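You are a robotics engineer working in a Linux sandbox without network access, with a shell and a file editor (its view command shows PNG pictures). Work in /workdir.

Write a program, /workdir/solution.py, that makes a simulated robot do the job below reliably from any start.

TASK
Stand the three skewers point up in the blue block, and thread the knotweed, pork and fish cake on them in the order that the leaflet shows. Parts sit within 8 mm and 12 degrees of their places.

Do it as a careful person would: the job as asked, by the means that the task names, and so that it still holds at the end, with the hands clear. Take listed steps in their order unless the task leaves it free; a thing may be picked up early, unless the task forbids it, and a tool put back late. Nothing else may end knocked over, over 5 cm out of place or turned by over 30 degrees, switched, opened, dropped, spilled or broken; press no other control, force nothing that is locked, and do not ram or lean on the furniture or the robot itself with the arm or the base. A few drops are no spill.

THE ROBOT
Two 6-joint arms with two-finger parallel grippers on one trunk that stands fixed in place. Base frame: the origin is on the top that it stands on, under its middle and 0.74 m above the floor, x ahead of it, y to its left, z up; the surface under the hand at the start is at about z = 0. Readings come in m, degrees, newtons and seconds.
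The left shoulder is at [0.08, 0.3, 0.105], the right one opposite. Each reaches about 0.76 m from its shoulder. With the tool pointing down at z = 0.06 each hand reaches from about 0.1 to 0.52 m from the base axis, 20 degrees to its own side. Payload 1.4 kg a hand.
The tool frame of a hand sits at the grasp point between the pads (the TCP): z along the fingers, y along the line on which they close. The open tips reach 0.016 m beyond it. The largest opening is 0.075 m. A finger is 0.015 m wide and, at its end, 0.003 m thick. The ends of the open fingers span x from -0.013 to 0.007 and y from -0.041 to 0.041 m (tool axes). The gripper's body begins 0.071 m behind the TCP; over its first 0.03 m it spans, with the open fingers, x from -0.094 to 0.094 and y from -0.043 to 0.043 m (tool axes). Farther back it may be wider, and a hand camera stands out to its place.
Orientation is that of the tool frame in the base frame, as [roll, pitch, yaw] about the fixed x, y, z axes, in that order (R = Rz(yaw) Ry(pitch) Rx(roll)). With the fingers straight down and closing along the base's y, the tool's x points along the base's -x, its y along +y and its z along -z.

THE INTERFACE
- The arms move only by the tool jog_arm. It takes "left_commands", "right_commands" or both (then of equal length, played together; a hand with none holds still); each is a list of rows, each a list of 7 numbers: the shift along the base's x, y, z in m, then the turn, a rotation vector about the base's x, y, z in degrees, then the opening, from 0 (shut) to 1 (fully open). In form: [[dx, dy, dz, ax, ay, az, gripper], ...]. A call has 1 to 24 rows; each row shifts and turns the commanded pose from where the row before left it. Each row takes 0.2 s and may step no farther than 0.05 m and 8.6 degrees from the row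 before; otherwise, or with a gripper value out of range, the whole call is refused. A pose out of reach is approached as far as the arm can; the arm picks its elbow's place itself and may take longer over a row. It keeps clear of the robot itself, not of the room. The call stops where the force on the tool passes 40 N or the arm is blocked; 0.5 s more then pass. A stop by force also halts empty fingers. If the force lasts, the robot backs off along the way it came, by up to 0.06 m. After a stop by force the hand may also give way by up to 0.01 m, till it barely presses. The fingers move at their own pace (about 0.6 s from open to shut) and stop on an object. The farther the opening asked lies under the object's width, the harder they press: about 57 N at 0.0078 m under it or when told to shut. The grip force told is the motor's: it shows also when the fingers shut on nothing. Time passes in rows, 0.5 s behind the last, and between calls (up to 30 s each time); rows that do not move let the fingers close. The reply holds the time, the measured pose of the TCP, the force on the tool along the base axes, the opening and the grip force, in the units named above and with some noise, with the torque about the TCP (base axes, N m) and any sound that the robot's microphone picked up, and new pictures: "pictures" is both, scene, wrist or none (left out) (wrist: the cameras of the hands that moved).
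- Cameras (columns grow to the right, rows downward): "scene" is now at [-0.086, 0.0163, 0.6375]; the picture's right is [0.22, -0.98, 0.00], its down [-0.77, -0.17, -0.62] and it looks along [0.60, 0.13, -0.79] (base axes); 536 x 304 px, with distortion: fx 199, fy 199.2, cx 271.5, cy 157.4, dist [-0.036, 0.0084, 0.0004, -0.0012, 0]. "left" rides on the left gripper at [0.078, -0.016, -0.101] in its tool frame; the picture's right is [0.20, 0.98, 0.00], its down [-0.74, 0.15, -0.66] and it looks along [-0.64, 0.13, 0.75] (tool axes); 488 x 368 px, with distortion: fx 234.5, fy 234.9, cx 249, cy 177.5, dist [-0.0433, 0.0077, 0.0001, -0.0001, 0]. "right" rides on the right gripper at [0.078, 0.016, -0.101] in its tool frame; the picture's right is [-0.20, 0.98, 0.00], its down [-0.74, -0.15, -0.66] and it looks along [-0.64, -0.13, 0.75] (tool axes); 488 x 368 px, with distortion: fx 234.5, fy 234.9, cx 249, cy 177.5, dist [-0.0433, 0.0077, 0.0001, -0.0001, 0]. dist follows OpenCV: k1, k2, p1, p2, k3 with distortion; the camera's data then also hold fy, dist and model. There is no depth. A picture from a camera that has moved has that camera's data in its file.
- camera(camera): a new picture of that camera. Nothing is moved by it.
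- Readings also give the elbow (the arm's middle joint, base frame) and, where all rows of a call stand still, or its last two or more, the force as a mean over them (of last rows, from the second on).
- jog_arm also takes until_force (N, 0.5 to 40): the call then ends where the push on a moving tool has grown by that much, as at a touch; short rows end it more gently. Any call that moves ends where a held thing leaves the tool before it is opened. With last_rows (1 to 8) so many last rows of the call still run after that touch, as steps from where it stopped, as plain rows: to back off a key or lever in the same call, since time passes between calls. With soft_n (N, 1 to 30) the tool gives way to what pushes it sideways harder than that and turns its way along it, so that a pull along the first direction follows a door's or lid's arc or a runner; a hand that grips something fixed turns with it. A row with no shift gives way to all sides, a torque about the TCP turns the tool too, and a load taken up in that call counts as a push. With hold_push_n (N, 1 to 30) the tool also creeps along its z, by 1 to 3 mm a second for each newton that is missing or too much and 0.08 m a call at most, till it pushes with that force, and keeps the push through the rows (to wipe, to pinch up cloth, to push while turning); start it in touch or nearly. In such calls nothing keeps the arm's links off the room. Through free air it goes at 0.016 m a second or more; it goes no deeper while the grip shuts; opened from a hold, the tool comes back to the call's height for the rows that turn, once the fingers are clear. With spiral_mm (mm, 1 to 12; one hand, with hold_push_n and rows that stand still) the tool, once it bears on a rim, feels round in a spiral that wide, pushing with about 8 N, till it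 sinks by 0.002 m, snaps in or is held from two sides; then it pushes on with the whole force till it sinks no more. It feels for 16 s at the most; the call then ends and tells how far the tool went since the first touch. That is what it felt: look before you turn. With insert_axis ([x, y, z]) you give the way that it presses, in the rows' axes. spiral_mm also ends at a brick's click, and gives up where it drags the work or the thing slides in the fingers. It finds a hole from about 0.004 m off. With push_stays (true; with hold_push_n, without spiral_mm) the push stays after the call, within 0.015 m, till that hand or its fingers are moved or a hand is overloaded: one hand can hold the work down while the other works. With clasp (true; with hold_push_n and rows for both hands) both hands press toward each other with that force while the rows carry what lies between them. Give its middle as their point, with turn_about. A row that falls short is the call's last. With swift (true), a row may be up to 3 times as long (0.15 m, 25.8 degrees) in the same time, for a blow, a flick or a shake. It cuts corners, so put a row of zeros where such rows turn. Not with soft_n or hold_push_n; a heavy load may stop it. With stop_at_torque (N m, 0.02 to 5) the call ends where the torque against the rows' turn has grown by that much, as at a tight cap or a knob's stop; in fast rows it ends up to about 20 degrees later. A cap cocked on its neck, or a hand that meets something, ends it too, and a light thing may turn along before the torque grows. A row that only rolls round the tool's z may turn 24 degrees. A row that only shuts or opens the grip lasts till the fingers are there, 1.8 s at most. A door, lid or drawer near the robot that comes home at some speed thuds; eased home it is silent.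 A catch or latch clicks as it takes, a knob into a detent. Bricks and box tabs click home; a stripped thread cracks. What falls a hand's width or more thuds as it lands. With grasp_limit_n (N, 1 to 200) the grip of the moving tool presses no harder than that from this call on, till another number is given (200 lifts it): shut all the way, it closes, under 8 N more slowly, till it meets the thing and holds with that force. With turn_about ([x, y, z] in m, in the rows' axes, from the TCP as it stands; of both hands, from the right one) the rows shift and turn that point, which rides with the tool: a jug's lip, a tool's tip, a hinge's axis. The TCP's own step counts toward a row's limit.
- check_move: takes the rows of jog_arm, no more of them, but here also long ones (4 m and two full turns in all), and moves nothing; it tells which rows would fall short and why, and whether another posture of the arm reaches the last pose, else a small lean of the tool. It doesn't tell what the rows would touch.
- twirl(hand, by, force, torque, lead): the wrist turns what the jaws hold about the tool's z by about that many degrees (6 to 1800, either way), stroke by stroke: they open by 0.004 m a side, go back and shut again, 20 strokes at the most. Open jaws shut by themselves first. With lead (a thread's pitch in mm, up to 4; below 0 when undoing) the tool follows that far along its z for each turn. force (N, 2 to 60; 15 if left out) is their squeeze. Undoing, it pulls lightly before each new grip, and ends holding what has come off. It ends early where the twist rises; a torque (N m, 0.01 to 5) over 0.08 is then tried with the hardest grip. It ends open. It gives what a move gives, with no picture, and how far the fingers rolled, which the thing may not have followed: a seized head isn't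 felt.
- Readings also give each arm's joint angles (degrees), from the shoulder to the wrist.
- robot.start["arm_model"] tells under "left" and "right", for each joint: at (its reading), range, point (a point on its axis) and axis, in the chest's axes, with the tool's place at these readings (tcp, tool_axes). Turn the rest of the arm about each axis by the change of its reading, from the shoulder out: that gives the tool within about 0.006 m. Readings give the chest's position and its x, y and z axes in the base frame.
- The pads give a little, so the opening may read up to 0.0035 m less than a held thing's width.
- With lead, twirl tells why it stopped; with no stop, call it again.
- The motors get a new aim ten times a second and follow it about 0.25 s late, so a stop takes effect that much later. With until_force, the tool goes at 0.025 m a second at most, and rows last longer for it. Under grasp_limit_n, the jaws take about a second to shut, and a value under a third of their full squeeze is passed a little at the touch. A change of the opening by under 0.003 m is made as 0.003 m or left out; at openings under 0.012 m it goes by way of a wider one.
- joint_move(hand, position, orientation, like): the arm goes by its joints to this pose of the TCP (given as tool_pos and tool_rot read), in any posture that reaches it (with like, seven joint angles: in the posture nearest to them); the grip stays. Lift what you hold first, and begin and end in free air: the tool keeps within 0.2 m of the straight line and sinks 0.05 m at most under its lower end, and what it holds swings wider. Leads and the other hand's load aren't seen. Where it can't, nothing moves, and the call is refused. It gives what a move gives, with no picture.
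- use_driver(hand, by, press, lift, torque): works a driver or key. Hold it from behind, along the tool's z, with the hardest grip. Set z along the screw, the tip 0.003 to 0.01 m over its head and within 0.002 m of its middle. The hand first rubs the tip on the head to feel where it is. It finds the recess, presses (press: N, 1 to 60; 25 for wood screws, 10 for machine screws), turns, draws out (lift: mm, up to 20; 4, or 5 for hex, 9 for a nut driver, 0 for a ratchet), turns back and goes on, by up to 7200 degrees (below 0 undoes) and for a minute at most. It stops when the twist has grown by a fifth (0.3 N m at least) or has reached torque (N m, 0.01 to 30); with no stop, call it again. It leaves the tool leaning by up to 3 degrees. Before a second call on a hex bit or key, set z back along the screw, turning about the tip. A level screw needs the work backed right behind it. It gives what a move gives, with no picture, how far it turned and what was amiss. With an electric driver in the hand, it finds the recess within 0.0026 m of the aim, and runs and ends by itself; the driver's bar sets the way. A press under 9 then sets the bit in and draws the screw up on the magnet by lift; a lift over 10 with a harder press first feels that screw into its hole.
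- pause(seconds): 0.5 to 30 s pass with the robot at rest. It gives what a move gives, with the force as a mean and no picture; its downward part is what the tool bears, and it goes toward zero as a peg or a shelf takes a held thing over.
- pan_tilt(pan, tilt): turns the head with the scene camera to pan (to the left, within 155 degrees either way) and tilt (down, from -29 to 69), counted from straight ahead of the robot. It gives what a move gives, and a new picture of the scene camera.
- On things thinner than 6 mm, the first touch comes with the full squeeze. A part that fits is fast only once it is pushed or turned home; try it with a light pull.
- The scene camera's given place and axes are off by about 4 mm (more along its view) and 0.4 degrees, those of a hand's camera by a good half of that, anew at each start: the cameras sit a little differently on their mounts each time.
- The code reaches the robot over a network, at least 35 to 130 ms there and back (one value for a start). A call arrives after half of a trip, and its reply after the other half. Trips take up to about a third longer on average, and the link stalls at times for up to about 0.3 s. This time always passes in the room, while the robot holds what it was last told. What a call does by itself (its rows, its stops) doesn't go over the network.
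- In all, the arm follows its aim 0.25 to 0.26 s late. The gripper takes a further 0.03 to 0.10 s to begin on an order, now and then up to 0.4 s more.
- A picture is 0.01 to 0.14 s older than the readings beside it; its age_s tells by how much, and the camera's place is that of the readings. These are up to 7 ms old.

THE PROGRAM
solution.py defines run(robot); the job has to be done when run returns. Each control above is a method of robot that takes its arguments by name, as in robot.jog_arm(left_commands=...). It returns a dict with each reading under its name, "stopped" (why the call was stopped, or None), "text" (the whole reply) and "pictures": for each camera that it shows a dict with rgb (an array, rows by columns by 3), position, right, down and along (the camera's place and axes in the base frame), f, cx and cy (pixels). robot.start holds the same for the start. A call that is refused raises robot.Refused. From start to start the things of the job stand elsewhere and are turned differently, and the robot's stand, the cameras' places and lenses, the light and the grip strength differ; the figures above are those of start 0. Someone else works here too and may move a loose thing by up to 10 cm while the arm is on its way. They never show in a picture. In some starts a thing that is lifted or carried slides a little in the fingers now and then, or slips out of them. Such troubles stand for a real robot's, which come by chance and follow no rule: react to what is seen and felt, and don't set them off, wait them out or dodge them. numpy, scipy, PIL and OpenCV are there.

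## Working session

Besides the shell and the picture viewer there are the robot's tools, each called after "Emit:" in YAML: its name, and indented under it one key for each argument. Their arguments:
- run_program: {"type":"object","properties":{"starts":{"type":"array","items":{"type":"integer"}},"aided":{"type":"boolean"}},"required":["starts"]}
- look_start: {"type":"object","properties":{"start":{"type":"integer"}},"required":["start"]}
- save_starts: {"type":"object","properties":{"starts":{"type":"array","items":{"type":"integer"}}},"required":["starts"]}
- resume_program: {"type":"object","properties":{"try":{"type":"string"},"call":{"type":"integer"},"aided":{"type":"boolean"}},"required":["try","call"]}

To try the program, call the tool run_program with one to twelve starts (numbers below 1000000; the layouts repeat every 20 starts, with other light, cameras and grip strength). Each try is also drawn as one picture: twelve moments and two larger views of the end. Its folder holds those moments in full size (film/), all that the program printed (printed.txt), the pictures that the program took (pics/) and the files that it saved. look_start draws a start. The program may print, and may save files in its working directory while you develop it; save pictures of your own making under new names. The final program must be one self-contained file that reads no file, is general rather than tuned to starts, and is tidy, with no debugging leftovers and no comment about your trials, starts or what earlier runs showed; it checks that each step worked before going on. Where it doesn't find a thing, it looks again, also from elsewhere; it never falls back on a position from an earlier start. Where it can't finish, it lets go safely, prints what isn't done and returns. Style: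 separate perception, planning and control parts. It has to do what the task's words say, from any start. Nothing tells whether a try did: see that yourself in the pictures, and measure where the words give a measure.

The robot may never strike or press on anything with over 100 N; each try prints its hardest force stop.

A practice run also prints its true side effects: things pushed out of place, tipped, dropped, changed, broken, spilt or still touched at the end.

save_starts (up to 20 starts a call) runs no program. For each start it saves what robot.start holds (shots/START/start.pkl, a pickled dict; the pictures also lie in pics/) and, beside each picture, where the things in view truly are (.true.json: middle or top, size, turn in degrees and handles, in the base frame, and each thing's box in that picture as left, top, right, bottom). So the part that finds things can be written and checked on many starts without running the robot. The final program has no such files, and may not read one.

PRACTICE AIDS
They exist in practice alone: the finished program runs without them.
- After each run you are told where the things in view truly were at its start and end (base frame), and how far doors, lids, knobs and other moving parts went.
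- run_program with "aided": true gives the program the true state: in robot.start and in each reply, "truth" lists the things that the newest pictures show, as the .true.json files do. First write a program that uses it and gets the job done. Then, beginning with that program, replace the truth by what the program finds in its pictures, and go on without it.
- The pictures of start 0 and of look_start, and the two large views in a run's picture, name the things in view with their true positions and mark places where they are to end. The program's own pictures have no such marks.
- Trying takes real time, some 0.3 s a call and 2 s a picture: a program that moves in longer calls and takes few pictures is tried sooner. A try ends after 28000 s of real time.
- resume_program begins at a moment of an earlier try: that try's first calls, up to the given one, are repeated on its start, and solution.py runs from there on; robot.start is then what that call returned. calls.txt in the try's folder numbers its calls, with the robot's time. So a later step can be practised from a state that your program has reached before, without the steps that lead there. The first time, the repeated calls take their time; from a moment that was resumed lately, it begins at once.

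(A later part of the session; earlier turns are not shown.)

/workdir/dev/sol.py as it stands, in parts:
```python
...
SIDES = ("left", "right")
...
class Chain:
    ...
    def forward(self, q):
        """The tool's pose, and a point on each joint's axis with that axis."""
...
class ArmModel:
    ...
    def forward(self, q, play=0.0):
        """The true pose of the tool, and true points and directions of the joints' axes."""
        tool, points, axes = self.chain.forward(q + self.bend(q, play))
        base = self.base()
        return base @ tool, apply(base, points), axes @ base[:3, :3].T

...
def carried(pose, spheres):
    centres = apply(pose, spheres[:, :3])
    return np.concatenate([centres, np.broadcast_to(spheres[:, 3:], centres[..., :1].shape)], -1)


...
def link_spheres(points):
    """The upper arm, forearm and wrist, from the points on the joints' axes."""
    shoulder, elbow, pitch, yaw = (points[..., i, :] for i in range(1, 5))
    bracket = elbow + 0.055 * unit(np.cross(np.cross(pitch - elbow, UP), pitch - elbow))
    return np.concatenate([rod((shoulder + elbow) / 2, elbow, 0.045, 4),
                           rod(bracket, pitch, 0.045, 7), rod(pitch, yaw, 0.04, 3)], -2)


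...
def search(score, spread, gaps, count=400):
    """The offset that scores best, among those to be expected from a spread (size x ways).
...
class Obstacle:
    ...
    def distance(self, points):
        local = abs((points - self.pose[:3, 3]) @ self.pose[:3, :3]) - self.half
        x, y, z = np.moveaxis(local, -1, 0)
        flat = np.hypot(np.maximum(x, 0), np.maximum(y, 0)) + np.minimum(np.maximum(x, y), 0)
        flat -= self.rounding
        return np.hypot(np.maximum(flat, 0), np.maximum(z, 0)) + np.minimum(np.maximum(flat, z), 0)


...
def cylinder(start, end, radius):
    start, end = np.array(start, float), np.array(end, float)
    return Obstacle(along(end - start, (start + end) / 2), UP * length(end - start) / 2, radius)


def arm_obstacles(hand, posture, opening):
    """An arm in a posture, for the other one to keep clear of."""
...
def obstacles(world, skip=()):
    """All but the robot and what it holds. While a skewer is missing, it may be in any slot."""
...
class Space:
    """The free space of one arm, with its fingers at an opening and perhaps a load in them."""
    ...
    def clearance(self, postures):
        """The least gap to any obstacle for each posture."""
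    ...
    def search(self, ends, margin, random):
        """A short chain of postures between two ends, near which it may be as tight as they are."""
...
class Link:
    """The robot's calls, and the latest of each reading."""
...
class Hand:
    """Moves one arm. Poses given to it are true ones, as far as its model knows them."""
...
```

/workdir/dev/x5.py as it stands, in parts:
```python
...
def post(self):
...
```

```bash
cd /workdir; cat dev/src/05_body.py dev/src/30_plan.py
```

```text
def filled(low, high, radius):
    """Spheres (x, y, z, radius) that fill a box."""
    rows = [np.linspace(a + radius, b - radius, int(max(b - a - radius, 0) / (1.4 * radius)) + 1)
            if b - a > 2.4 * radius else [(a + b) / 2] for a, b in zip(low, high)]
    return np.stack(grid(*rows, [radius]), -1)


def rod(start, end, radius, count):
    """Spheres along one line or many."""
    shares = np.linspace(0, 1, count)[:, None]
    centres = np.multiply(1 - shares, np.expand_dims(start, -2)) + shares * np.expand_dims(end, -2)
    return np.concatenate([centres, np.full(centres.shape[:-1] + (1,), radius)], -1)


def carried(pose, spheres):
    centres = apply(pose, spheres[:, :3])
    return np.concatenate([centres, np.broadcast_to(spheres[:, 3:], centres[..., :1].shape)], -1)


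@functools.lru_cache(maxsize=64)
def hand_spheres(side, opening):
    """The fingers, the gripper's body and the camera, in tool axes."""
    finger, z = [], FINGER[0, 0]
    while z > FINGER[-1, 0] + 0.02:
        thickness = np.interp(-z, -FINGER[:, 0], FINGER[:, 2])
        radius = max(0.6 * thickness, 0.002)
        far = np.interp(radius - z, -FINGER[:, 0], FINGER[:, 1])
        finger.append(filled((far, opening / 2, z - 2 * radius),
                             (FINGER_FRONT, opening / 2 + 2 * radius, z), radius))
        z -= 1.4 * radius
    finger = np.vstack(finger)
    camera = (0.084, -0.016 * OUTWARD[side], -0.107)
    root = filled((-0.095, opening / 2 + 0.008, -0.072), (0.006, opening / 2 + 0.028, -0.05), 0.01)
    finger = np.vstack([finger, root])
    return np.vstack([finger, finger * [1, -1, 1, 1],
                      filled((-0.095, -0.047, -0.095), (0.004, 0.047, -0.063), 0.015),
                      rod((-0.044, 0, -0.1), (-0.044, 0, -0.18), 0.032, 5),
                      rod((0, 0, -0.107), camera, 0.007, 8), rod(camera, camera, 0.02, 1)])


def link_spheres(points):
    """The upper arm, forearm and wrist, from the points on the joints' axes."""
    shoulder, elbow, pitch, yaw = (points[..., i, :] for i in range(1, 5))
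    bracket = elbow + 0.055 * unit(np.cross(np.cross(pitch - elbow, UP), pitch - elbow))
    return np.concatenate([rod((shoulder + elbow) / 2, elbow, 0.045, 4),
                           rod(bracket, pitch, 0.045, 7), rod(pitch, yaw, 0.04, 3)], -2)
# =========================================================================================
# Planning
# =========================================================================================

SKEWER_OPENING = 0.026
OVER_POINT = SKEWER_LENGTH + 0.032
RING_RELEASE = 0.01
CAUGHT = 0.006


def STAGES(full):
    return (0.008, 0.017, full + 0.001)

RING_LIFT = 0.045
JOINT_REACH = np.array([0.4, 0.4, 0.35, 0.2, 0.18, 0.1])
UNFIT = -1.0

# How far an arm keeps from things on its way, before and after its errors are known
WIDE_MARGIN, MARGIN = 0.043, 0.025


@dataclass
class Obstacle:
    """A prism about its pose's origin: half sizes, widened in x and y by a rounding."""
    pose: np.ndarray
    half: np.ndarray
    rounding: float = 0.0

    def distance(self, points):
        local = abs((points - self.pose[:3, 3]) @ self.pose[:3, :3]) - self.half
        x, y, z = np.moveaxis(local, -1, 0)
        flat = np.hypot(np.maximum(x, 0), np.maximum(y, 0)) + np.minimum(np.maximum(x, y), 0)
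        flat -= self.rounding
        return np.hypot(np.maximum(flat, 0), np.maximum(z, 0)) + np.minimum(np.maximum(flat, z), 0)


def cuboid(pose, low, high):
    low, high = np.array(low, float), np.array(high, float)
    return Obstacle(pose @ frame(origin=(low + high) / 2), (high - low) / 2)


def cylinder(start, end, radius):
    start, end = np.array(start, float), np.array(end, float)
    return Obstacle(along(end - start, (start + end) / 2), UP * length(end - start) / 2, radius)


def arm_obstacles(hand, posture, opening):
    """An arm in a posture, for the other one to keep clear of."""
    tool, points, _ = hand.model.forward(posture)
    tips, roots = opening / 2 + 0.012, max(opening / 2 + 0.028, 0.05)
    bones = (points[1:3], link_spheres(points)[[4, 10], :3], points[3:5])
    return [cuboid(tool, (-0.04, -tips, -0.02), (0.008, tips, 0.018)),
            cuboid(tool, (-0.1, -roots, -0.12), (0.008, roots, -0.02)),
            cuboid(tool, (0, -0.04, -0.13), (0.105, 0.04, -0.085)),
            cylinder(*apply(tool, [(-0.044, 0, -0.1), (-0.044, 0, -0.21)]), 0.04),
            *(cylinder(a + 0.04 * unit(a - b), b + 0.04 * unit(b - a), 0.05) for a, b in bones)]


def fixed_obstacles(world):
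    """The table, the head's post, the bounds of the working area and all large things."""
    room, card = np.eye(4), world.card
    trays = list(world.trays.values())
    left, right = (max([0.49] + [way * tray[1, 3] + 0.25 for tray in trays]) for way in (1, -1))
    top = 0 if len(trays) == len(HEAP_KINDS) else 0.028
    found = [cuboid(room, (-1, -1, -1), (1, 1, top)), cylinder((0, 0, 0), (0, 0, 0.7), 0.065),
             cuboid(room, (-1, left, 0), (1, 1, 1)), cuboid(room, (-1, -1, 0), (1, -right, 1)),
             cuboid(room, (card[0, 3] + 0.22, -1, 0), (1, 1, 1)),
             cuboid(card @ CARD_FACE, (-CARD_SIZE[0] / 2 - 0.005, 0, -0.04),
                    (CARD_SIZE[0] / 2 + 0.005, CARD_SIZE[1], 0.006))]
    for kind, (x, y, z) in BOX_SIZE.items():
        found.append(cuboid(world.carrier(kind), (-x / 2, -y / 2, 0), (x / 2, y / 2, z)))
    for tray, quarter in itertools.product(trays, range(4)):
        x, y = np.roll(TRAY_SIZE[:2], quarter) / 2
        found.append(cuboid(tray @ on_table(0, 0, quarter * np.pi / 2), (x - 0.01, -y, 0),
                            (x, y, TRAY_SIZE[2])))
    return found


def obstacles(world, skip=()):
    """All but the robot and what it holds. While a skewer is missing, it may be in any slot."""
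    things = [thing for thing in world.things if thing.on not in SIDES and thing not in skip]
    if world.lacks_skewer():
        things += [Thing("skewer", box, in_slot(box, i)[0])
                   for box in BOXES for i in world.free_slots(box)]
    found = fixed_obstacles(world)
    for thing in things:
        ends, radius = thing.extent()
        found.append(cylinder(*apply(world.pose(thing), ends), radius))
    return found


def leeway(hand, postures):
    """How far postures are from the joints' limits, and from the hand meeting its own arm."""
    tool, points, _ = hand.model.chain.forward(np.nan_to_num(postures))
    body = np.stack(grid(np.linspace(-0.07, 0.004, 4), [-0.058, 0, 0.058], [-0.072, -0.047], [0.07]), -1)
    camera = (0.084, -0.016 * OUTWARD[hand.side], -0.107, 0.083)
    spheres = carried(tool, np.vstack([body, camera]))
    foot, least = points[:, :1] * [1, 1, 0], 0.2 * (hand.model.room(postures) - 3 * DEG)
    for start, end, slimmer in ((foot, foot + 0.095 * UP, 0), (points[:, 1:2], points[:, 2:3], 0.014)):
        offsets, run = spheres[..., :3] - start, end - start
        share = np.clip((offsets * run).sum(-1) / length(run) ** 2, 0, 1)
        gaps = length(offsets - share[..., None] * run) - spheres[..., 3] + slimmer
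        least = np.minimum(least, 2 * gaps.min(1))
    return least


def span(a, b):
    """Roughly how far the hand moves between two postures."""
    return length((a - b) * JOINT_REACH)


def strain(hand, poses):
    """A small cost for postures that are cramped, far away, or like one that has failed."""
    postures = np.nan_to_num(hand.model.backward(poses))
    cost = 0.006 * ramp(-leeway(hand, postures), -0.06, 0) + 0.004 * span(postures, hand.q)
    for posture in hand.shunned:
        cost += 0.03 * ramp(-span(postures, posture), -0.08, -0.02)
    return cost


class Space:
    """The free space of one arm, with its fingers at an opening and perhaps a load in them."""

    FAR, DEEP = 0.05, 0.008

    def __init__(self, hand, obstacles, opening, load=None):
        self.hand, self.obstacles = hand, obstacles
        self.spheres = hand_spheres(hand.side, round(opening, 3))
        if load is not None:
            self.spheres = np.vstack([self.spheres, load])

    def clearance(self, postures):
        """The least gap to any obstacle for each posture."""
        gaps = np.full(len(postures), self.FAR)
        tool, points, _ = self.hand.model.forward(postures)
        for spheres in (carried(tool, self.spheres), link_spheres(points)):
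            low = (spheres[..., :3] - spheres[..., 3:]).min(1)
            high = (spheres[..., :3] + spheres[..., 3:]).max(1)
            for thing in self.obstacles:
                extent = abs(thing.pose[:3, :3]) @ (thing.half + [thing.rounding, thing.rounding, 0])
                apart = np.maximum(low - thing.pose[:3, 3], thing.pose[:3, 3] - high) - extent
                near = length(np.maximum(apart, 0)) <= np.maximum(gaps, 0)
                near &= gaps > -self.DEEP
                if near.any():
                    found = thing.distance(spheres[near, :, :3]) - spheres[near, :, 3]
                    gaps[near] = np.minimum(gaps[near], found.min(1))
        return gaps

    def gaps(self, poses, heights=(0,)):
        """The least gap for each pose, raised by each of the heights; below 0 if out of reach."""
        least = np.full(len(poses), self.FAR)
        for height in heights:
            postures = self.hand.model.backward(shifted(poses, np.multiply.outer(height, UP)))
            least[leeway(self.hand, postures) < 0] = UNFIT
            usable = least > -self.DEEP
            least[usable] = np.minimum(least[usable], self.clearance(postures[usable]))
        return least

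    def best_free(self, poses, rating, margin):
        """The best rated of the poses that keep a margin."""
        for batch in np.array_split(poses[np.argsort(-rating)], len(poses) // 200 + 1):
            free = batch[self.gaps(batch) >= margin]
            if len(free):
                return free[0]
        raise Setback(f"there is no free place for the {self.hand.side} hand")

    def route(self, start, goal, margin):
        """Postures that lead from start to goal, with the margin or as much of it as can be."""
        random = np.random.default_rng(0)
        for share in (1, 0.6, 0.6, 0.3) if np.isfinite(goal).all() else ():
            postures = self.search(np.array([start, goal]), share * margin, random)
            if postures is not None:
                return postures
        raise Setback(f"there is no free way for the {self.hand.side} arm")

    def search(self, ends, margin, random):
        """A short chain of postures between two ends, near which it may be as tight as they are."""
        tight, cramped = self.clearance(ends) - 0.003, leeway(self.hand, ends) - 0.003

        def free(postures):
            away = 0.12 * span(postures[:, None], ends)
            return ((leeway(self.hand, postures) >= np.minimum((cramped + away).min(1), 0))
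                    & (self.clearance(postures) >= np.minimum((tight + away).min(1), margin)))

        def passable(a, b):
            shares = np.linspace(0, 1, int(span(a, b) / 0.012) + 2)[1:, None]
            return all(free(a + (b - a) * shares[i::3]).all() for i in (1, 0, 2))

        if passable(*ends):
            return ends[1:]
        shares = np.clip(random.uniform(-0.3, 1.3, (700, 1)), 0, 1)
        scatter = random.standard_normal((700, 6)) * random.uniform(0.015, 0.13, (700, 1))
        nodes = ends[0] + (ends[1] - ends[0]) * shares + scatter / np.maximum(JOINT_REACH, 0.25)
        nodes = np.vstack([ends, nodes[free(nodes)][:200]])
        spans = span(nodes[:, None], nodes)
        queue, chains = [(0.0, 0.0, 0, 0)], {}
        for _ in range(3000):
            if not queue:
                break
            _, cost, node, parent = heapq.heappop(queue)
            if node not in chains and (node == 0 or passable(nodes[parent], nodes[node])):
                chains[node] = chains[parent] + [node] if node else []
                if node == 1:
                    return nodes[chains[node]]
                for other in set(range(len(nodes))) - set(chains):
                    further = cost + spans[node, other] + 0.02
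                    heapq.heappush(queue, (further + 1.5 * spans[other, 1], further, other, node))
        return None


def transit_space(world, hand, extra=()):
    """The space in which an arm travels: with its load, and with the other arm where it is."""
    other, held, load = world.other(hand), world.held(hand), None
    if held:
        ends, radius = held.extent()
        load = rod(*apply(held.local, ends), radius, int(length(ends[1] - ends[0]) / 0.008) + 1)
    around = obstacles(world) + arm_obstacles(other, other.q, other.opening) + list(extra)
    return Space(hand, around, max(hand.opening, hand.jaws), load)


def is_in_the_way(other, hand, poses):
    """Whether the other arm is near some poses of a hand, or near its way to the first."""
    postures = hand.model.backward(poses)
    postures = np.vstack([np.linspace(hand.q, postures[0], 12)[1:], postures])
    space = Space(hand, arm_obstacles(other, other.q, other.opening), FULL_OPENING)
    return space.clearance(np.nan_to_num(postures)).min() < 0.035


def plan_rest(world, hand):
    """A pose high over the arm's own side, clear of the middle of the table."""
    way = OUTWARD[hand.side]
    x, y, z, azimuth = grid([0.24, 0.28], [0.31, 0.35, 0.39], [0.21, 0.25, 0.29],
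                            DEG * np.arange(0, 31, 10))
    poses = tool_pose(np.c_[x, way * y, z], way * azimuth, 15 * DEG + 3.5 * (z - 0.19))
    rating = transit_space(world, hand).gaps(poses) + 0.03 * y - 0.02 * z - strain(hand, poses)
    return poses[rating.argmax()]


@functools.lru_cache(maxsize=2)
def viewpoints(hand):
    """Many tool poses that an arm can take over the table."""
    low, high = np.clip(hand.model.chain.limits.T + [[9 * DEG], [-9 * DEG]], -2, 3)
    high[0], random, found = -low[0], np.random.default_rng(0), []
    for _ in range(8):
        poses = hand.model.chain.forward(random.uniform(low, high, (30000, 6)))[0]
        found.append(poses[(poses[:, 0, 3] > 0) & (abs(poses[:, 2, 3] - 0.25) < 0.21)])
    return np.vstack(found)


def choose_view(space, points, margin, merit):
    """The free and easy tool pose that frames some points, and has the most merit.

    merit(poses, eyes) rates many poses, given with the places of the camera.
    """
    hand, random = space.hand, np.random.default_rng(0)
    poses = viewpoints(hand)
    local = apply(inverse(poses @ hand.lens), points.mean(0))
    poses = poses[hand.sight.shows(local, 20) & (abs(length(local) - 0.29) < 0.13)]
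    for step in (0.025, 0.018, 0.012, 0.007, 0):
        poses = poses[hand.model.room(hand.model.backward(poses)) > 9 * DEG]
        poses = poses[leeway(hand, hand.model.backward(poses)) > 0.02]
        local = apply(inverse(poses @ hand.lens), points)
        rating = 2 * hand.sight.shows(local, 10).mean(1) + 0.4 * hand.sight.shows(local, 50).mean(1)
        rating += merit(poses, apply(poses, hand.lens[:3, 3])) - 40 * strain(hand, poses)
        best = space.best_free(poses, rating, margin)
        twists = step * random.standard_normal((800, 6)) * [6, 6, 6, 1, 1, 1]
        poses = nudged(best, np.vstack([np.zeros(6), twists]))
    return best


def share_in_sight(eyes, points, spheres):
    """For each eye, the share of the points that no sphere hides."""
    shares = np.zeros(len(eyes))
    for point in points:
        offsets, rays = spheres[:, :3] - point, unit(eyes - point)
        ahead = rays @ offsets.T
        cut = (offsets ** 2).sum(1) - ahead ** 2 < spheres[:, 3] ** 2
        shares += ~(cut & (ahead > spheres[:, 3]) & (ahead < length(eyes - point)[:, None])).any(1)
    return shares / len(points)


def plan_novel_view(world, hand, used):
    """A pose that shows block and holder, in a posture unlike the used ones."""
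    points = np.vstack([apply(world.carrier(kind), np.c_[rectangle(*size[:2]), [size[2]] * 4])
                        for kind, size in BOX_SIZE.items()])

    def merit(poses, eyes):
        postures, sight = hand.model.backward(poses), points.mean(0) - eyes
        novelty = [length((postures - q) * [2, 1, 1, 1, 1.5, 0.6]) for q in used]
        rating = np.minimum(np.min(novelty, 0), 1.5) if used else -2 * span(postures, hand.q)
        return rating - 4 * abs(length(sight) - 0.24) - 2 * ramp(unit(sight)[:, 2], -0.6, -0.3)

    return choose_view(transit_space(world, hand), points, hand.margin + 0.006, merit)


def plan_view(world, hand, points, distance, direction, tried):
    """A pose that shows some points, along a direction if it can, unlike the tried eyes."""
    hiding = world.spheres(hand)

    def merit(_, eyes):
        sight = points.mean(0) - eyes
        rating = 2 * unit(sight) @ unit(direction) - abs(length(sight) / distance - 1)
        rating -= sum(ramp(-length(eyes - eye), -0.12, 0) for eye in tried)
        return rating + share_in_sight(eyes, points, hiding)

    return choose_view(transit_space(world, hand), points, MARGIN, merit)


def plan_watch(world, hand, worker_poses, points):
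    """A pose from which one hand's camera sees the other's work from the side.

    No other skewer should show before or behind the work.
    """
    worker, target = world.other(hand), points.mean(0)
    fingers = hand_spheres(worker.side, round(worker.opening, 3))
    hiding = np.vstack([carried(worker_poses[0], fingers), world.thing_spheres(SIDES)])
    own = unit((target - apply(worker_poses[0], worker.lens[:3, 3])) * [1, 1, 0])
    shafts = np.vstack([rod(*apply(world.pose(thing), thing.extent()[0]), 0.012, 14)
                        for thing in world.things if thing.kind == "skewer"])
    shafts = shafts[length(shafts[:, :2] - target[:2]) > 0.03]

    def merit(_, eyes):
        sight = unit(target - eyes)
        across = abs(np.cross(unit(sight * [1, 1, 0]), own)[:, 2])
        rating = 2 * share_in_sight(eyes, points, np.vstack([hiding, shafts]))
        rating += share_in_sight(2 * target - eyes, points, shafts) + 1.5 * np.minimum(across, 0.85)
        return rating - 4 * np.maximum(length(target - eyes), 0.17) - abs(sight[:, 2] + 0.5)

    reserved = [part for posture in worker.model.backward(worker_poses)
                for part in arm_obstacles(worker, posture, worker.opening + 0.02)]
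    return choose_view(transit_space(world, hand, reserved), points, MARGIN, merit)


@dataclass
class Pick:
    """How to take a thing: the tool's pose in its frame, the opening, the height to come from."""
    rating: float
    hand: "Hand"
    thing: Thing
    grasp: np.ndarray
    opening: float
    lift: float


@dataclass
class Planting:
    """Where a skewer is to stand: a box, and its pose on that."""
    rating: float
    box: str
    local: np.ndarray


@dataclass
class Threading:
    """A ring's poses on a skewer: just over the point, and as far down as the hand is free."""
    rating: float
    over: np.ndarray
    down: np.ndarray


def best_of(options, complaint):
    options = [option for option in options if option.rating > UNFIT / 2]
    if not options:
        raise Setback(complaint)
    return max(options, key=lambda option: option.rating)


def skewer_ease(hand, around, poses, heights, least):
    """Rates tool poses at which a skewer is taken or left, by the gaps on the way in and out."""
    gaps = Space(hand, around, SKEWER_OPENING).gaps(poses, heights)
    return np.where(gaps > least, np.minimum(gaps, 0.015) - strain(hand, poses), UNFIT)


def plantings(world, hand, skewer, grasps, boxes, least):
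    """Each way to stand a skewer in a free slot, rated for each grasp; the holder is a detour."""
    around, heights = obstacles(world, [skewer]), (0, 0.035, OVER_POINT - grasps[:, 2, 3])
    for box in boxes:
        for local in (pose for slot in world.free_slots(box) for pose in in_slot(box, slot)):
            ease = skewer_ease(hand, around, world.carrier(box) @ local @ grasps, heights, least)
            yield ease - 0.05 * (box == "holder"), box, local


def plan_planting(world, hand, boxes):
    """The best slot for a held skewer; the one that it came from is the last choice."""
    skewer, options = world.held(hand), []
    grasp, came_from = inverse(skewer.local), apply(skewer.source, skewer.seat[:3, 3])
    for ease, box, local in plantings(world, hand, skewer, grasp[None], boxes, 0.002):
        same = length(apply(world.carrier(box), local[:3, 3]) - came_from) < 0.025
        options.append(Planting(ease[0] - 0.05 * same, box, local))
    return best_of(options, "the skewer cannot go into a slot as it is held")


def skewer_grasps(pose):
    """Tool poses in the frame of a standing or lying skewer, their merits, and the lifts."""
    if is_standing(pose):
        azimuth, tilt, depth = grid(DEG * np.arange(0, 360, 10), DEG * np.arange(5, 66, 10),
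                                    [0.025, 0.04])
        grasps = tool_pose(np.outer(SKEWER_LENGTH - depth, UP), azimuth, tilt)
        grasps = grasps @ frame(origin=-PAD * [1, 0, 0])
        return grasps, 0.1 * depth - 0.005 * abs(tilt - 15 * DEG), OVER_POINT - grasps[:, 2, 3]
    flip, tilt, depth = grid([0, np.pi], DEG * np.arange(-35, 36, 5), [0.02, 0.035, 0.05, 0.07])
    tips = apply(pose, np.outer(SKEWER_LENGTH - depth, UP))
    tips[:, 2] += FINGER_FRONT * abs(np.sin(tilt)) - 1.5 * SKEWER_RADIUS
    poses = tool_pose(tips, heading(pose[:3, 2]) + flip, tilt) @ frame(origin=-UP * FINGER[0, 0])
    return inverse(pose) @ poses, 0.1 * depth - 0.01 * abs(tilt), np.full(len(poses), 0.05)


def plan_skewer_pick(world):
    """The best way to take a loose skewer so that it can be stood up.

    A lying one comes first, and so does one that there are only few ways to take.
    """
    lying = [skewer for skewer in world.loose("skewer") if skewer.on == "table"]
    least, lowest = (0, 0.005) if lying else (0.004, 0)
    options = []
    for skewer in lying or world.loose("skewer"):
        pose, around, ratings = world.pose(skewer), obstacles(world, [skewer]), []
        grasps, merits, lifts = skewer_grasps(pose)
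        for hand in world.hands.values():
            rating = merits + skewer_ease(hand, around, pose @ grasps, (lowest, 0.03, lifts), least)
            usable = rating > UNFIT / 2
            ways = plantings(world, hand, skewer, grasps[usable], BOXES, 0.004)
            rating[usable] += np.max([ease for ease, _, _ in ways], 0)
            ratings.append(rating)
        urgency = 0.03 * ramp(-(np.array(ratings) > 0).sum(), -40, -10)
        for hand, rating in zip(world.hands.values(), ratings):
            best = rating.argmax()
            options.append(Pick(rating[best] + urgency, hand, skewer, grasps[best], SKEWER_OPENING,
                                lifts[best]))
    return best_of(options, "no skewer can be taken for a free slot")


def plan_threading(world, hand, stack, kind, grasp):
    """The best way to put a ring on a stack, given the tool's pose in the ring's frame."""
    radius, height = RING_SIZE[kind]
    skewer = world.pose(stack.skewer)
    levels = np.linspace(SKEWER_LENGTH + height / 2 + 0.01, stack.top() + height / 2 + 0.002, 20)
    spin, flip = grid(DEG * np.arange(0, 360, 10), [0, np.pi])
    rings = on_table(0, 0, spin) @ frame(turn(np.outer(flip, [1, 0, 0])), levels[0] * UP)
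    space = Space(hand, obstacles(world), 2 * radius + RING_RELEASE)
    rings = rings[space.gaps(skewer @ rings @ grasp, (0, 0.015)) > 0.006]
    if not len(rings):
        return Threading(UNFIT, None, None)
    ways = shifted(rings[:, None], np.outer(levels - levels[0], UP))
    gaps = space.gaps((skewer @ ways @ grasp).reshape(-1, 4, 4)).reshape(len(rings), -1)
    gaps = np.minimum.accumulate(gaps, 1)
    reached = (gaps > 0.004).sum(1) - 1
    rating = -0.15 * (levels[reached] - levels[-1]) - strain(hand, skewer @ rings @ grasp)
    rating += 0.5 * np.minimum(gaps[np.arange(len(rings)), reached // 2], 0.01)
    rating[levels[reached] > max(SKEWER_LENGTH - height, levels[-1] + 0.01)] = UNFIT
    best = rating.argmax()
    return Threading(rating[best], rings[best], ways[best, reached[best]])


def plan_held_threading(world, hand, stack):
    ring = world.held(hand)
    options = [plan_threading(world, hand, stack, ring.kind, inverse(ring.seat))]
    return best_of(options if ring.match > POOR_MATCH else [],
                   f"the {ring.kind} cannot be threaded as it is held")


def ring_grasps(pose):
    """For each way of holding a ring that stands or lies, the tool poses that give it."""
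    if is_standing(pose):
        azimuths, tilts, above = DEG * np.arange(0, 360, 6), (-10, 0, 10, 20, 30), 0.004
    else:
        azimuths = heading(pose[:3, 2]) + np.add(*grid([0, np.pi], DEG * np.array([0, -8, 8])))
        tilts, above = (-30, -20, -10, 0, 10), 0.002
    for tilt in tilts:
        yield tilt, tool_pose(pose[:3, 3] + UP * above, azimuths, tilt * DEG) @ frame(origin=-PAD)


def ring_gaps(world, hand, ring, poses, opening):
    """The gaps on the way down to a loose ring; the fingers may come close to the table."""
    around = obstacles(world, [ring])[1:] + [cuboid(np.eye(4), (-1, -1, -1), (1, 1, -0.004))]
    return Space(hand, around, opening).gaps(poses, (0, 0.015, RING_LIFT))


def plan_ring_pick(world, stack, kind):
    """The best way to take a ring of a kind so that it can be threaded on a stack.

    Where there is no other way, a finger may brush a neighbour or the tray's rim, or the ring
    is taken only to be set down in a better place.
    """
    options, threadings = [], {}
    for hand, ring in itertools.product(world.hands.values(), world.supply(kind)):
        standing = is_standing(ring.local)
        merit = 0.01 * standing + 0.02 * min(ring.match - 0.6, 0)
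        merit += 0.01 * np.clip(OUTWARD[hand.side] * ring.local[1, 3] / 0.1, -1, 0)
        for (tilt, poses), slack in itertools.product(ring_grasps(ring.local), (0.012, 0.007)):
            opening = 2 * RING_SIZE[kind][0] + slack
            gaps = ring_gaps(world, hand, ring, poses, opening)
            ease = np.minimum(gaps, 0.005) + 8 * np.minimum(gaps, 0) + slack / 3 - strain(hand, poses)
            ease -= 0.02 * abs(poses[:, :3, 1] @ ring.local[:3, 2])
            if gaps[ease.argmax()] > -0.006:
                grasp, style = inverse(ring.local) @ poses[ease.argmax()], (hand, standing, tilt)
                if style not in threadings:
                    held = inverse(seated(kind, inverse(grasp)))
                    threadings[style] = plan_threading(world, hand, stack, kind, held).rating
                rating = merit + ease.max() + max(threadings[style], -0.2)
                options.append(Pick(rating, hand, ring, grasp, opening, RING_LIFT))
    return best_of(options, f"no {kind} can be taken for its skewer")


def plan_set_down(world, hand):
    """The tool's pose at which to let go of a ring: in a roomy part of a tray, in easy reach."""
    ring = world.held(hand)
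    radius, height = RING_SIZE[ring.kind]
    pose = ring.source @ ring.seat
    rest = FLOOR + (height / 2 if is_standing(pose) else radius)
    level = frame(pose[:3, :3], rest * UP) @ inverse(ring.seat)
    x, y, spin = grid(np.linspace(-0.07, 0.07, 9), np.linspace(-0.05, 0.05, 7), np.arange(0, 360, 20))
    poses = np.vstack([tray @ on_table(x, y, spin * DEG) @ level for tray in world.trays.values()])
    reach = length((poses[:, :3, 3] - hand.model.chain.points[0])[:, :2])
    space = Space(hand, obstacles(world)[1:], 2 * radius + RING_RELEASE,
                  np.r_[ring.seat[:3, 3], 0.02])
    gaps = space.gaps(poses, (0, RING_LIFT))
    return poses[(np.minimum(gaps, 0.01) - 0.03 * abs(reach - 0.22) - strain(hand, poses)).argmax()]


def adjust_ring_pick(world, pick, planned):
    """The tool's pose for a ring that was seen anew; None if that calls for another plan."""
    seen = pick.thing.local
    swing = 0 if is_standing(seen) else wrap(heading(seen[:3, 2]) - heading(planned[:3, 2]), np.pi)
    shift = (seen - planned)[:3, 3]
    goals = np.array([planned, nudged(planned, np.r_[swing * UP, shift])]) @ pick.grasp
    before, after = ring_gaps(world, pick.hand, pick.thing, goals, pick.opening)
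    alike = is_standing(seen) == is_standing(planned) and abs(swing) < 20 * DEG
    return goals[1] if alike and after > min(max(before, -0.006), 0) - 0.002 else None
```

```bash
cd /workdir; python3 - <<'E'
import pickle,glob,collections,re
c=collections.Counter()
for f in glob.glob('runs/015_*/post.pkl'):
    for s,qs,t in pickle.load(open(f,'rb')):
        c[re.sub(r'[-0-9.]+','#',t)[:330]]+=1
for k,v in c.most_common(12): print(v,k)
E
```

```text
122 every row is in reach
3 left hand would fall short: row #, #, #, #, #, #, #, #, #, #, #, # (row #: the arm would meet the other arm; short by # m and # degrees; no clear posture reaches the last pose from here)
3 right hand would fall short: row #, #, #, #, #, #, #, #, #, #, #, #, #, #, #, #, #, #, #, # (row #: the arm would meet the other arm; short by # m and # degrees; another posture of the arm reaches the last pose)
2 left hand would fall short: row #, #, #, #, #, #, #, #, # (row #: the arm would meet the other arm; short by # m and # degrees; no clear posture reaches the last pose from here; it does with the tool turned by [#, #, #] degrees about the base axes)
2 left hand would fall short: row #, #, #, #, #, #, #, #, #, #, #, #, #, #, #, # (row #: the arm would meet the other arm; short by # m and # degrees; no clear posture reaches the last pose from here; it does with the tool turned by [#, #, #] degrees about the base axes)
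2 right hand would fall short: row #, #, #, #, # (row #: the arm would meet the other arm; short by # m and # degrees; no clear posture reaches the last pose from here; it does with the tool turned by [#, #, #] degrees about the base axes)
2 right hand would fall short: row #, #, #, #, #, #, #, #, #, #, #, #, #, # (row #: the arm would meet the other arm; short by # m and # degrees; no clear posture reaches the last pose from here)
2 right hand would fall short: row #, # (row #: the arm would meet the other arm; short by # m and # degrees; no clear posture reaches the last pose from here; it does with the tool turned by [#, #, #] degrees about the base axes)
1 left hand would fall short: row #, #, #, # (row #: the arm would meet the other arm; short by # m and # degrees; no clear posture reaches the last pose from here; it does with the tool turned by [#, #, #] degrees about the base axes)
1 left hand would fall short: row #, #, #, #, #, #, #, #, #, #, #, #, #, #, # (row #: the arm would meet the other arm; short by # m and # degrees; another posture of the arm reaches the last pose)
1 left hand would fall short: row #, #, #, #, #, #, #, #, #, # (row #: the arm would meet the other arm; short by # m and # degrees; no clear posture reaches the last pose from here; it does with the tool turned by [#, #, #] degrees about the base axes)
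1 right hand would fall short: row #, #, #, #, #, #, #, #, #, # (row #: the arm would meet the other arm; short by # m and # degrees; no clear posture reaches the last pose from here)
```

```bash
cd /workdir; cat dev/src/00_head.py | sed -n 1,277p
```

```text
"""Stand three skewers in the blue block and thread the food on them as the leaflet shows.

The file has four parts: the arms' geometry, perception, planning and control. Lengths are
in metres, angles in radians unless a name says otherwise, and poses are 4 x 4 matrices in
the base frame. A twist is a turn about a pose's own origin followed by a shift, base axes.
"""
import contextlib
import functools
import heapq
import itertools
from dataclasses import dataclass, field

import cv2
import numpy as np
from scipy.spatial.transform import Rotation

SIDES = ("left", "right")
OUTWARD = {"left": 1.0, "right": -1.0}
UP = np.array([0.0, 0.0, 1.0])
DEG = np.pi / 180

# The things of the job
BOX_SIZE = {"block": (0.2, 0.072, 0.04), "holder": (0.16, 0.05, 0.026)}
SLOT_PITCH = {"block": 0.062, "holder": 0.05}
SLOT_FLOOR = {"block": 0.009, "holder": 0.006}
SKEWER_LENGTH, SKEWER_RADIUS = 0.15, 0.002
PADDLE = (0.01, 0.004, 0.028)
RING_SIZE = {"knotweed": (0.009, 0.024), "pork": (0.0135, 0.022), "fish cake": (0.0115, 0.022)}
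HOLE_RADIUS = 0.0042
TRAY_SIZE = (0.2, 0.17, 0.018)
FLOOR = 0.001

# The leaflet, from the middle of its foot: three blue drawings, and the finished stacks
CARD_SIZE, CARD_LEAN = (0.42, 0.31), 30 * DEG
DRAWN_BLOCK = np.array([(0, 0), (0.081, -0.011), (0.091, -0.001), (0.091, 0.015), (0.011, 0.026),
                        (0, 0.016)])
BLUE_PATCHES = (DRAWN_BLOCK + (-0.1975, 0.189), DRAWN_BLOCK + (0.0045, 0.049),
                np.array([(0.105, 0.0535), (0.197, 0.0535), (0.197, 0.0865), (0.105, 0.0865)]))
DRAWN_STACKS = np.array([(0.0248, 0.0696, 0), (0.05, 0.0666, 0), (0.0748, 0.0634, 0)])
DRAWN_RING_STEP = np.array([0, 0.0097, 0])
DRAWN_HUES = {"knotweed": 39, "pork": -32, "fish cake": 12}
SKEWERS, LAYERS = 3, 4

# The hand, in tool axes: rows of (z, x of the far edge, thickness) outline a finger
FULL_OPENING = 0.075
FINGER = np.array([(0.016, -0.007, 0.003), (0.0, -0.022, 0.006), (-0.02, -0.04, 0.012),
                   (-0.038, -0.06, 0.019), (-0.05, -0.095, 0.024), (-0.075, -0.095, 0.025)])
FINGER_FRONT = 0.006
PAD = np.array([-0.003, 0, 0.008])


class Setback(Exception):
    """A step did not work out."""


# =========================================================================================
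# Geometry
# =========================================================================================

def unit(v):
    v = np.asarray(v, float)
    return v / np.maximum(np.linalg.norm(v, axis=-1, keepdims=True), 1e-12)


def length(v):
    return np.linalg.norm(v, axis=-1)


def ramp(x, low, high):
    return np.clip((x - low) / (high - low), 0, 1)


def wrap(angle, period=2 * np.pi):
    return (angle + period / 2) % period - period / 2


def turn(vector):
    """Rotation matrices of rotation vectors."""
    vector = np.asarray(vector, float)
    return Rotation.from_rotvec(vector.reshape(-1, 3)).as_matrix().reshape(*vector.shape, 3)


def frame(rotation=np.eye(3), origin=(0, 0, 0)):
    rotation, origin = np.asarray(rotation, float), np.asarray(origin, float)
    pose = np.zeros(np.broadcast_shapes(rotation.shape[:-2], origin.shape[:-1]) + (4, 4))
    pose[..., :3, :3], pose[..., :3, 3], pose[..., 3, 3] = rotation, origin, 1
    return pose


def inverse(pose):
    back = np.swapaxes(pose[..., :3, :3], -1, -2)
    return frame(back, -(back @ pose[..., :3, 3:])[..., 0])


def apply(pose, points):
    """Points (n, 3) or one point, carried by one pose or by many."""
    points = np.asarray(points, float)
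    if points.ndim == 1:
        return pose[..., :3, :3] @ points + pose[..., :3, 3]
    return points @ np.swapaxes(pose[..., :3, :3], -1, -2) + pose[..., None, :3, 3]


def nudged(pose, twist):
    twist = np.asarray(twist, float)
    return frame(turn(twist[..., :3]) @ pose[..., :3, :3], pose[..., :3, 3] + twist[..., 3:])


def shifted(pose, shift):
    return frame(pose[..., :3, :3], pose[..., :3, 3] + shift)


def twist_between(start, end):
    spin = Rotation.from_matrix(end[:3, :3] @ start[:3, :3].T).as_rotvec()
    return np.r_[spin, end[:3, 3] - start[:3, 3]]


def straight(start, end, step=0.005):
    """Poses along the straight way between two poses, with both ends."""
    twist = twist_between(start, end)
    count = int(max(length(twist[3:]), 0.15 * length(twist[:3])) / step) + 2
    return nudged(start, np.linspace(0, 1, count)[:, None] * twist)


def on_table(x, y, yaw):
    return frame(turn(np.multiply.outer(yaw, UP)), np.stack(np.broadcast_arrays(x, y, 0.0), -1))


def place_of(pose):
    """The x, y and yaw of a pose on the table."""
    return np.r_[pose[:2, 3], heading(pose[:3, 0])]


def heading(vector):
    return np.arctan2(vector[..., 1], vector[..., 0])


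def along(axis, origin):
    """A pose whose z is the given axis."""
    z = unit(axis)
    x = unit(np.cross(np.eye(3)[np.argmin(np.abs(z))], z))
    return frame(np.c_[x, np.cross(z, x), z], origin)


def tool_pose(origin, azimuth, tilt, roll=0.0):
    """Fingers tilted from straight down toward an azimuth, the camera under them."""
    return frame(turn(np.multiply.outer(azimuth, UP)) @ turn(np.multiply.outer(tilt, [0, -1, 0]))
                 @ np.diag([-1.0, 1, -1]) @ turn(np.multiply.outer(roll, UP)), origin)


def grid(*axes):
    """All combinations of the values, as one flat array for each axis."""
    return [a.ravel() for a in np.meshgrid(*axes, indexing="ij")]


class Chain:
    """The nominal kinematics of one arm, for one posture or many at a time."""

    JOINTS = [0, 1, 3, 4, 5, 6]
    MASSES = np.array([1.4, 1.0, 0.45, 0.4, 0.7])

    def __init__(self, model, chest):
        self.limits = np.radians(model["range"])[self.JOINTS]
        self.zero = np.radians(model["at"])[self.JOINTS]
        self.points = np.array(model["point"])[self.JOINTS] + chest
        self.axes = unit(np.array(model["axis"])[self.JOINTS])
        rotation = Rotation.from_matrix(np.transpose(model["tool_axes"])).as_matrix()
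        self.tool = frame(rotation, np.add(model["tcp"], chest))
        square = np.r_[self.zero[:4], np.pi / 2, self.zero[5]]
        self.tool, self.points, self.axes = self.forward(square)
        self.zero = square
        reach = (self.points[4] - self.points[5]) @ self.axes[5]
        self.wrist = self.points[5] + reach * self.axes[5]

    def forward(self, q):
        """The tool's pose, and a point on each joint's axis with that axis."""
        turns = turn((np.asarray(q) - self.zero)[..., None] * self.axes)
        link, points, axes = frame(origin=np.zeros(turns.shape[:-3] + (3,))), [], []
        for i, (point, axis) in enumerate(zip(self.points, self.axes)):
            points.append(apply(link, point))
            axes.append(link[..., :3, :3] @ axis)
            link = link @ frame(turns[..., i, :, :], point - turns[..., i, :, :] @ point)
        return link @ self.tool, np.stack(points, -2), np.stack(axes, -2)

    def backward(self, pose):
        """The elbow-up joint angles for a pose; NaN where it is out of reach."""
        motion = pose @ inverse(self.tool)
        wrist = apply(motion, self.wrist) - self.points[0]
        swing = wrap(heading(wrist) - heading(self.wrist - self.points[0]))
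        back = turn(np.multiply.outer(-swing, UP))
        pitch_axis, yaw_axis = self.axes[1], self.axes[4]
        basis = np.c_[pitch_axis, yaw_axis, np.cross(pitch_axis, yaw_axis)]
        m = basis.T @ back @ motion[..., :3, :3] @ basis
        pitch = np.arctan2(-m[..., 1, 2], m[..., 2, 2])
        yaw = np.arcsin(np.clip(m[..., 0, 2], -1, 1))
        roll = np.arctan2(-m[..., 0, 1], m[..., 0, 0]) * np.sign(basis[:, 2] @ self.axes[5])

        def planar(v):
            return v @ np.cross(pitch_axis, UP) - 1j * (v @ UP)

        upper, fore = planar(np.diff(self.points[1:4], axis=0))
        goal = (planar((back @ wrist[..., None])[..., 0] + self.points[0] - self.points[1])
                - planar(self.wrist - self.points[3]) * np.exp(1j * pitch))
        cosine = (abs(goal) ** 2 - abs(upper) ** 2 - abs(fore) ** 2) / (2 * abs(upper * fore))
        bend = np.arccos(np.clip(cosine, -1, 1)) - np.angle(fore / upper)
        lift = np.angle(goal / (upper + fore * np.exp(1j * bend)))
        q = self.zero + np.stack([swing * self.axes[0, 2], lift, bend,
                                  wrap(pitch - lift - bend), yaw, roll], -1)
        usable = (abs(cosine) < 0.98) & (length(wrist[..., :2]) > 0.07)
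        return np.where(usable[..., None], q, np.nan)

    def weight_torques(self, q):
        tool, points, axes = self.forward(q)
        centres = np.stack([points[..., 1:3, :].mean(-2), points[..., 2:4, :].mean(-2),
                            points[..., 3, :], points[..., 4, :],
                            apply(tool, [-0.044, 0, -0.09])], -2)
        borne = self.MASSES * (np.arange(1, 6) >= np.arange(6)[:, None])
        moments = borne @ centres - borne.sum(1)[:, None] * points
        return (axes * np.cross(moments, -9.81 * UP)).sum(-1)


class ArmModel:
    """Where an arm truly is for given readings.

    The errors are those of the base's pose, of each joint's zero, of its sag under the
    arm's weight and of its play, and that of the camera's mount.
    """

    BASE, ZERO, SAG, PLAY, MOUNT = (slice(6 * i, 6 * i + 6) for i in range(5))
    USUAL = np.r_[np.zeros(12), np.radians([0, 0.04, 0.04, 0.5, 1.2, 0]),
                  np.radians([-0.09, 0, 0, 0, 0, 0]), np.zeros(6)]
    SPREAD = np.r_[np.radians([1, 1, 0.3]), [0.015] * 3, np.radians([1, 1.2, 1.5, 3, 2, 2]),
                   np.radians([0.001, 0.05, 0.07, 0.4, 1.2, 0.01]),
                   np.radians([0.04, 0.02, 0.02, 0.02, 0.03, 0.05]),
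                   np.radians([0.25] * 3), [0.002] * 3]

    def __init__(self, chain):
        self.chain = chain
        self.errors = self.USUAL.copy()

    def base(self):
        foot = frame(origin=self.chain.points[0])
        return nudged(foot, self.errors[self.BASE]) @ inverse(foot)

    def bend(self, q, play):
        e = self.errors
        return e[self.ZERO] + e[self.SAG] * self.chain.weight_torques(q) + e[self.PLAY] * play

    def forward(self, q, play=0.0):
        """The true pose of the tool, and true points and directions of the joints' axes."""
        tool, points, axes = self.chain.forward(q + self.bend(q, play))
        base = self.base()
        return base @ tool, apply(base, points), axes @ base[:3, :3].T

    def backward(self, pose, play=0.0):
        """The joint readings at which the tool truly is at a pose."""
        q = self.chain.backward(inverse(self.base()) @ pose)
        return q - self.bend(np.nan_to_num(q - self.errors[self.ZERO]), play)

    def room(self, q):
        """How far a posture is from the nearest joint limit."""
        low, high = self.chain.limits.T
        return np.nan_to_num(np.minimum(q - low, high - q).min(-1), nan=-np.pi)

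    def lens(self, given):
        """The camera's true pose in the tool frame."""
        return nudged(given, self.errors[self.MOUNT])

    def camera(self, q, play, given):
        """The camera's true pose, and the twist that each error gives it."""
        tool, points, axes = self.forward(q, play)
        pose = tool @ self.lens(given)
        eye = pose[:3, 3]
        joints = np.r_[axes.T, np.cross(axes, eye - points).T]
        base = np.eye(6)
        base[3:, :3] = np.cross(np.eye(3), eye - points[0]).T
        return pose, np.hstack([base, joints, joints * self.chain.weight_torques(q),
                                joints * play, np.kron(np.eye(2), tool[:3, :3])])
```

```bash
cd /workdir; export OPENBLAS_NUM_THREADS=1; python3 - <<'E'
import pickle,glob,collections,re,sys
sys.path.insert(0,'dev')
from sol import *
np.set_printoptions(precision=0,suppress=True,linewidth=200)
c=collections.Counter()
for d in sorted(glob.glob('runs/015_*')):
    st,log=pickle.load(open(d+'/log.pkl','rb'))
    class R: start=st
    link=Link(R);H={s:Hand(link,s) for s in SIDES}
    for s,qs,t in pickle.load(open(d+'/post.pkl','rb')):
        m=re.search(r'\(row (\d+): ([^;]*)',t)
        c[m and m.group(2)]+=1
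        h=H[s];sp=Space(h,[cylinder((0,0,0),(0,0,.7),.065)],.075);sp.FAR=.2
        g=sp.clearance(qs)
        o=H['left' if s=='right' else 'right'];so=Space(h,arm_obstacles(o,o.q,.075),.075);so.FAR=.2
        if m:
            k=int(m.group(1));T,pts,_=h.model.forward(qs[k:k+1]);S=np.vstack([carried(T,sp.spheres)[0],link_spheres(pts)[0]]);dd=sp.obstacles[0].distance(S[:,:3])-S[:,3]
            print(s,m.group(2)[:40],'row',k,'post gap',g[k-1:k+1]*1000,'arm gap',so.clearance(qs[k:k+1])*1000,'tool',T[0,:3,3]*1000,'nearest',dd.argmin()-len(sp.spheres),S[dd.argmin()]*1000)
print(c)
E
```

```text
left the arm would meet the other arm row 21 post gap [18. 12.] arm gap [-14.] tool [ 185. -200.   84.] nearest 6 [118.  31. 346.  45.]
left the arm would meet the other arm row 10 post gap [72. 67.] arm gap [4.] tool [ 305. -231.  306.] nearest 7 [153.  88. 406.  45.]
left the arm would meet the other arm row 16 post gap [43. 38.] arm gap [-20.] tool [ 197. -251.  218.] nearest 8 [138.  53. 321.  45.]
left the arm would meet the other arm row 9 post gap [77. 71.] arm gap [-24.] tool [ 466. -265.   89.] nearest 3 [171.  60. 204.  45.]
left the arm would meet the other arm row 15 post gap [55. 50.] arm gap [-10.] tool [ 384. -227.  188.] nearest 6 [156.  35. 336.  45.]
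left the arm would meet the other arm row 13 post gap [53. 47.] arm gap [-24.] tool [ 359. -306.  166.] nearest 5 [148.  52. 323.  45.]
right the arm would meet the other arm row 15 post gap [51. 46.] arm gap [-19.] tool [405. 218. 314.] nearest 5 [142. -64. 336.  45.]
right the arm would meet the other arm row 20 post gap [24. 18.] arm gap [-17.] tool [264. 282. 138.] nearest 7 [128. -10. 314.  45.]
right the arm would meet the other arm row 18 post gap [26. 19.] arm gap [19.] tool [324. 195. 420.] nearest 8 [129. -15. 424.  45.]
right the arm would meet the other arm row 11 post gap [73. 68.] arm gap [-11.] tool [219. 294. 190.] nearest 6 [169. -55. 351.  45.]
right the arm would meet the other arm row 20 post gap [23. 17.] arm gap [14.] tool [282. 179. 122.] nearest 6 [121. -40. 349.  45.]
left the arm would meet the other arm row 17 post gap [43. 37.] arm gap [-32.] tool [ 364. -314.  175.] nearest 5 [142.  37. 309.  45.]
left the arm would meet the other arm row 7 post gap [90. 85.] arm gap [13.] tool [ 283. -241.  313.] nearest 7 [169.  98. 392.  45.]
right the arm would meet the other arm row 5 post gap [138.  96.] arm gap [-29.] tool [457. 344.  43.] nearest 2 [ 180. -100.  158.   45.]
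right the arm would meet the other arm row 5 post gap [115.  60.] arm gap [16.] tool [308. 228. 304.] nearest 8 [161. -55. 383.  45.]
right the arm would meet the other arm row 12 post gap [66. 61.] arm gap [-11.] tool [179. 244. 136.] nearest 5 [154. -75. 340.  45.]
left the arm would meet the other arm row 22 post gap [10.  4.] arm gap [-13.] tool [ 338. -273.  105.] nearest 3 [111.  26. 157.  45.]
left the arm would meet the other arm row 7 post gap [89. 83.] arm gap [-17.] tool [ 432. -255.  276.] nearest 5 [170.  92. 347.  45.]
right the arm would meet the other arm row 24 post gap [-12. -18.] arm gap [33.] tool [231. 187. 349.] nearest 9 [ 91.   9. 461.  45.]
right the arm would meet the other arm row 8 post gap [83. 78.] arm gap [-9.] tool [398. 233. 316.] nearest 6 [162. -95. 379.  45.]
right the arm would meet the other arm row 23 post gap [11.  5.] arm gap [-18.] tool [305. 386. 166.] nearest 3 [112. -26. 156.  45.]
right the arm would meet the other arm row 9 post gap [84. 79.] arm gap [-19.] tool [286. 285. 309.] nearest 6 [161. -99. 372.  45.]
right the arm would meet the other arm row 5 post gap [115.  60.] arm gap [17.] tool [309. 228. 302.] nearest 8 [161. -55. 382.  45.]
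left the arm would meet the other arm row 13 post gap [66. 61.] arm gap [-6.] tool [ 265. -288.  228.] nearest 7 [164.  47. 353.  45.]
left the arm would meet the other arm row 16 post gap [41. 35.] arm gap [-12.] tool [ 253. -232.   85.] nearest 6 [143.  26. 334.  45.]
left the arm would meet the other arm row 5 post gap [140. 100.] arm gap [-32.] tool [ 403. -328.  243.] nearest 4 [178. 111. 321.  45.]
left the arm would meet the other arm row 13 post gap [66. 60.] arm gap [-23.] tool [ 362. -237.  222.] nearest 6 [160.  58. 363.  45.]
left the arm would meet the other arm row 15 post gap [57. 52.] arm gap [16.] tool [ 221. -222.  304.] nearest 9 [154.  50. 309.  45.]
left the arm would meet the other arm row 15 post gap [43. 37.] arm gap [-18.] tool [ 184. -314.   73.] nearest 5 [143.  30. 294.  45.]
left the arm would meet the other arm row 9 post gap [80. 75.] arm gap [6.] tool [ 329. -226.  302.] nearest 7 [168.  78. 406.  45.]
right the arm would meet the other arm row 5 post gap [138.  96.] arm gap [-37.] tool [346. 320. 304.] nearest 5 [183. -94. 346.  45.]
right the arm would meet the other arm row 23 post gap [10.  4.] arm gap [-6.] tool [217. 408.  78.] nearest 3 [109. -35. 191.  45.]
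right the arm would meet the other arm row 17 post gap [38. 33.] arm gap [-23.] tool [140. 255. 133.] nearest 8 [140. -26. 289.  45.]
right the arm would meet the robot's body row 17 post gap [49. 42.] arm gap [47.] tool [ 88. 178.  77.] nearest -1 [115.  53.  27.  20.]
right the arm would meet the robot's body row 21 post gap [-30. -27.] arm gap [75.] tool [ 85. 179. 291.] nearest 10 [-19.  -4. 354.  45.]
right the arm would meet the other arm row 6 post gap [94. 89.] arm gap [-8.] tool [471. 231. 306.] nearest 5 [177. -91. 342.  45.]
right the arm would meet the other arm row 16 post gap [40. 34.] arm gap [5.] tool [316. 271.  75.] nearest 5 [139. -35. 305.  45.]
right the arm would meet the other arm row 11 post gap [72. 67.] arm gap [-30.] tool [331. 330. 227.] nearest 5 [159. -79. 344.  45.]
Counter({None: 122, 'the arm would meet the other arm': 36, "the arm would meet the robot's body": 2})
```

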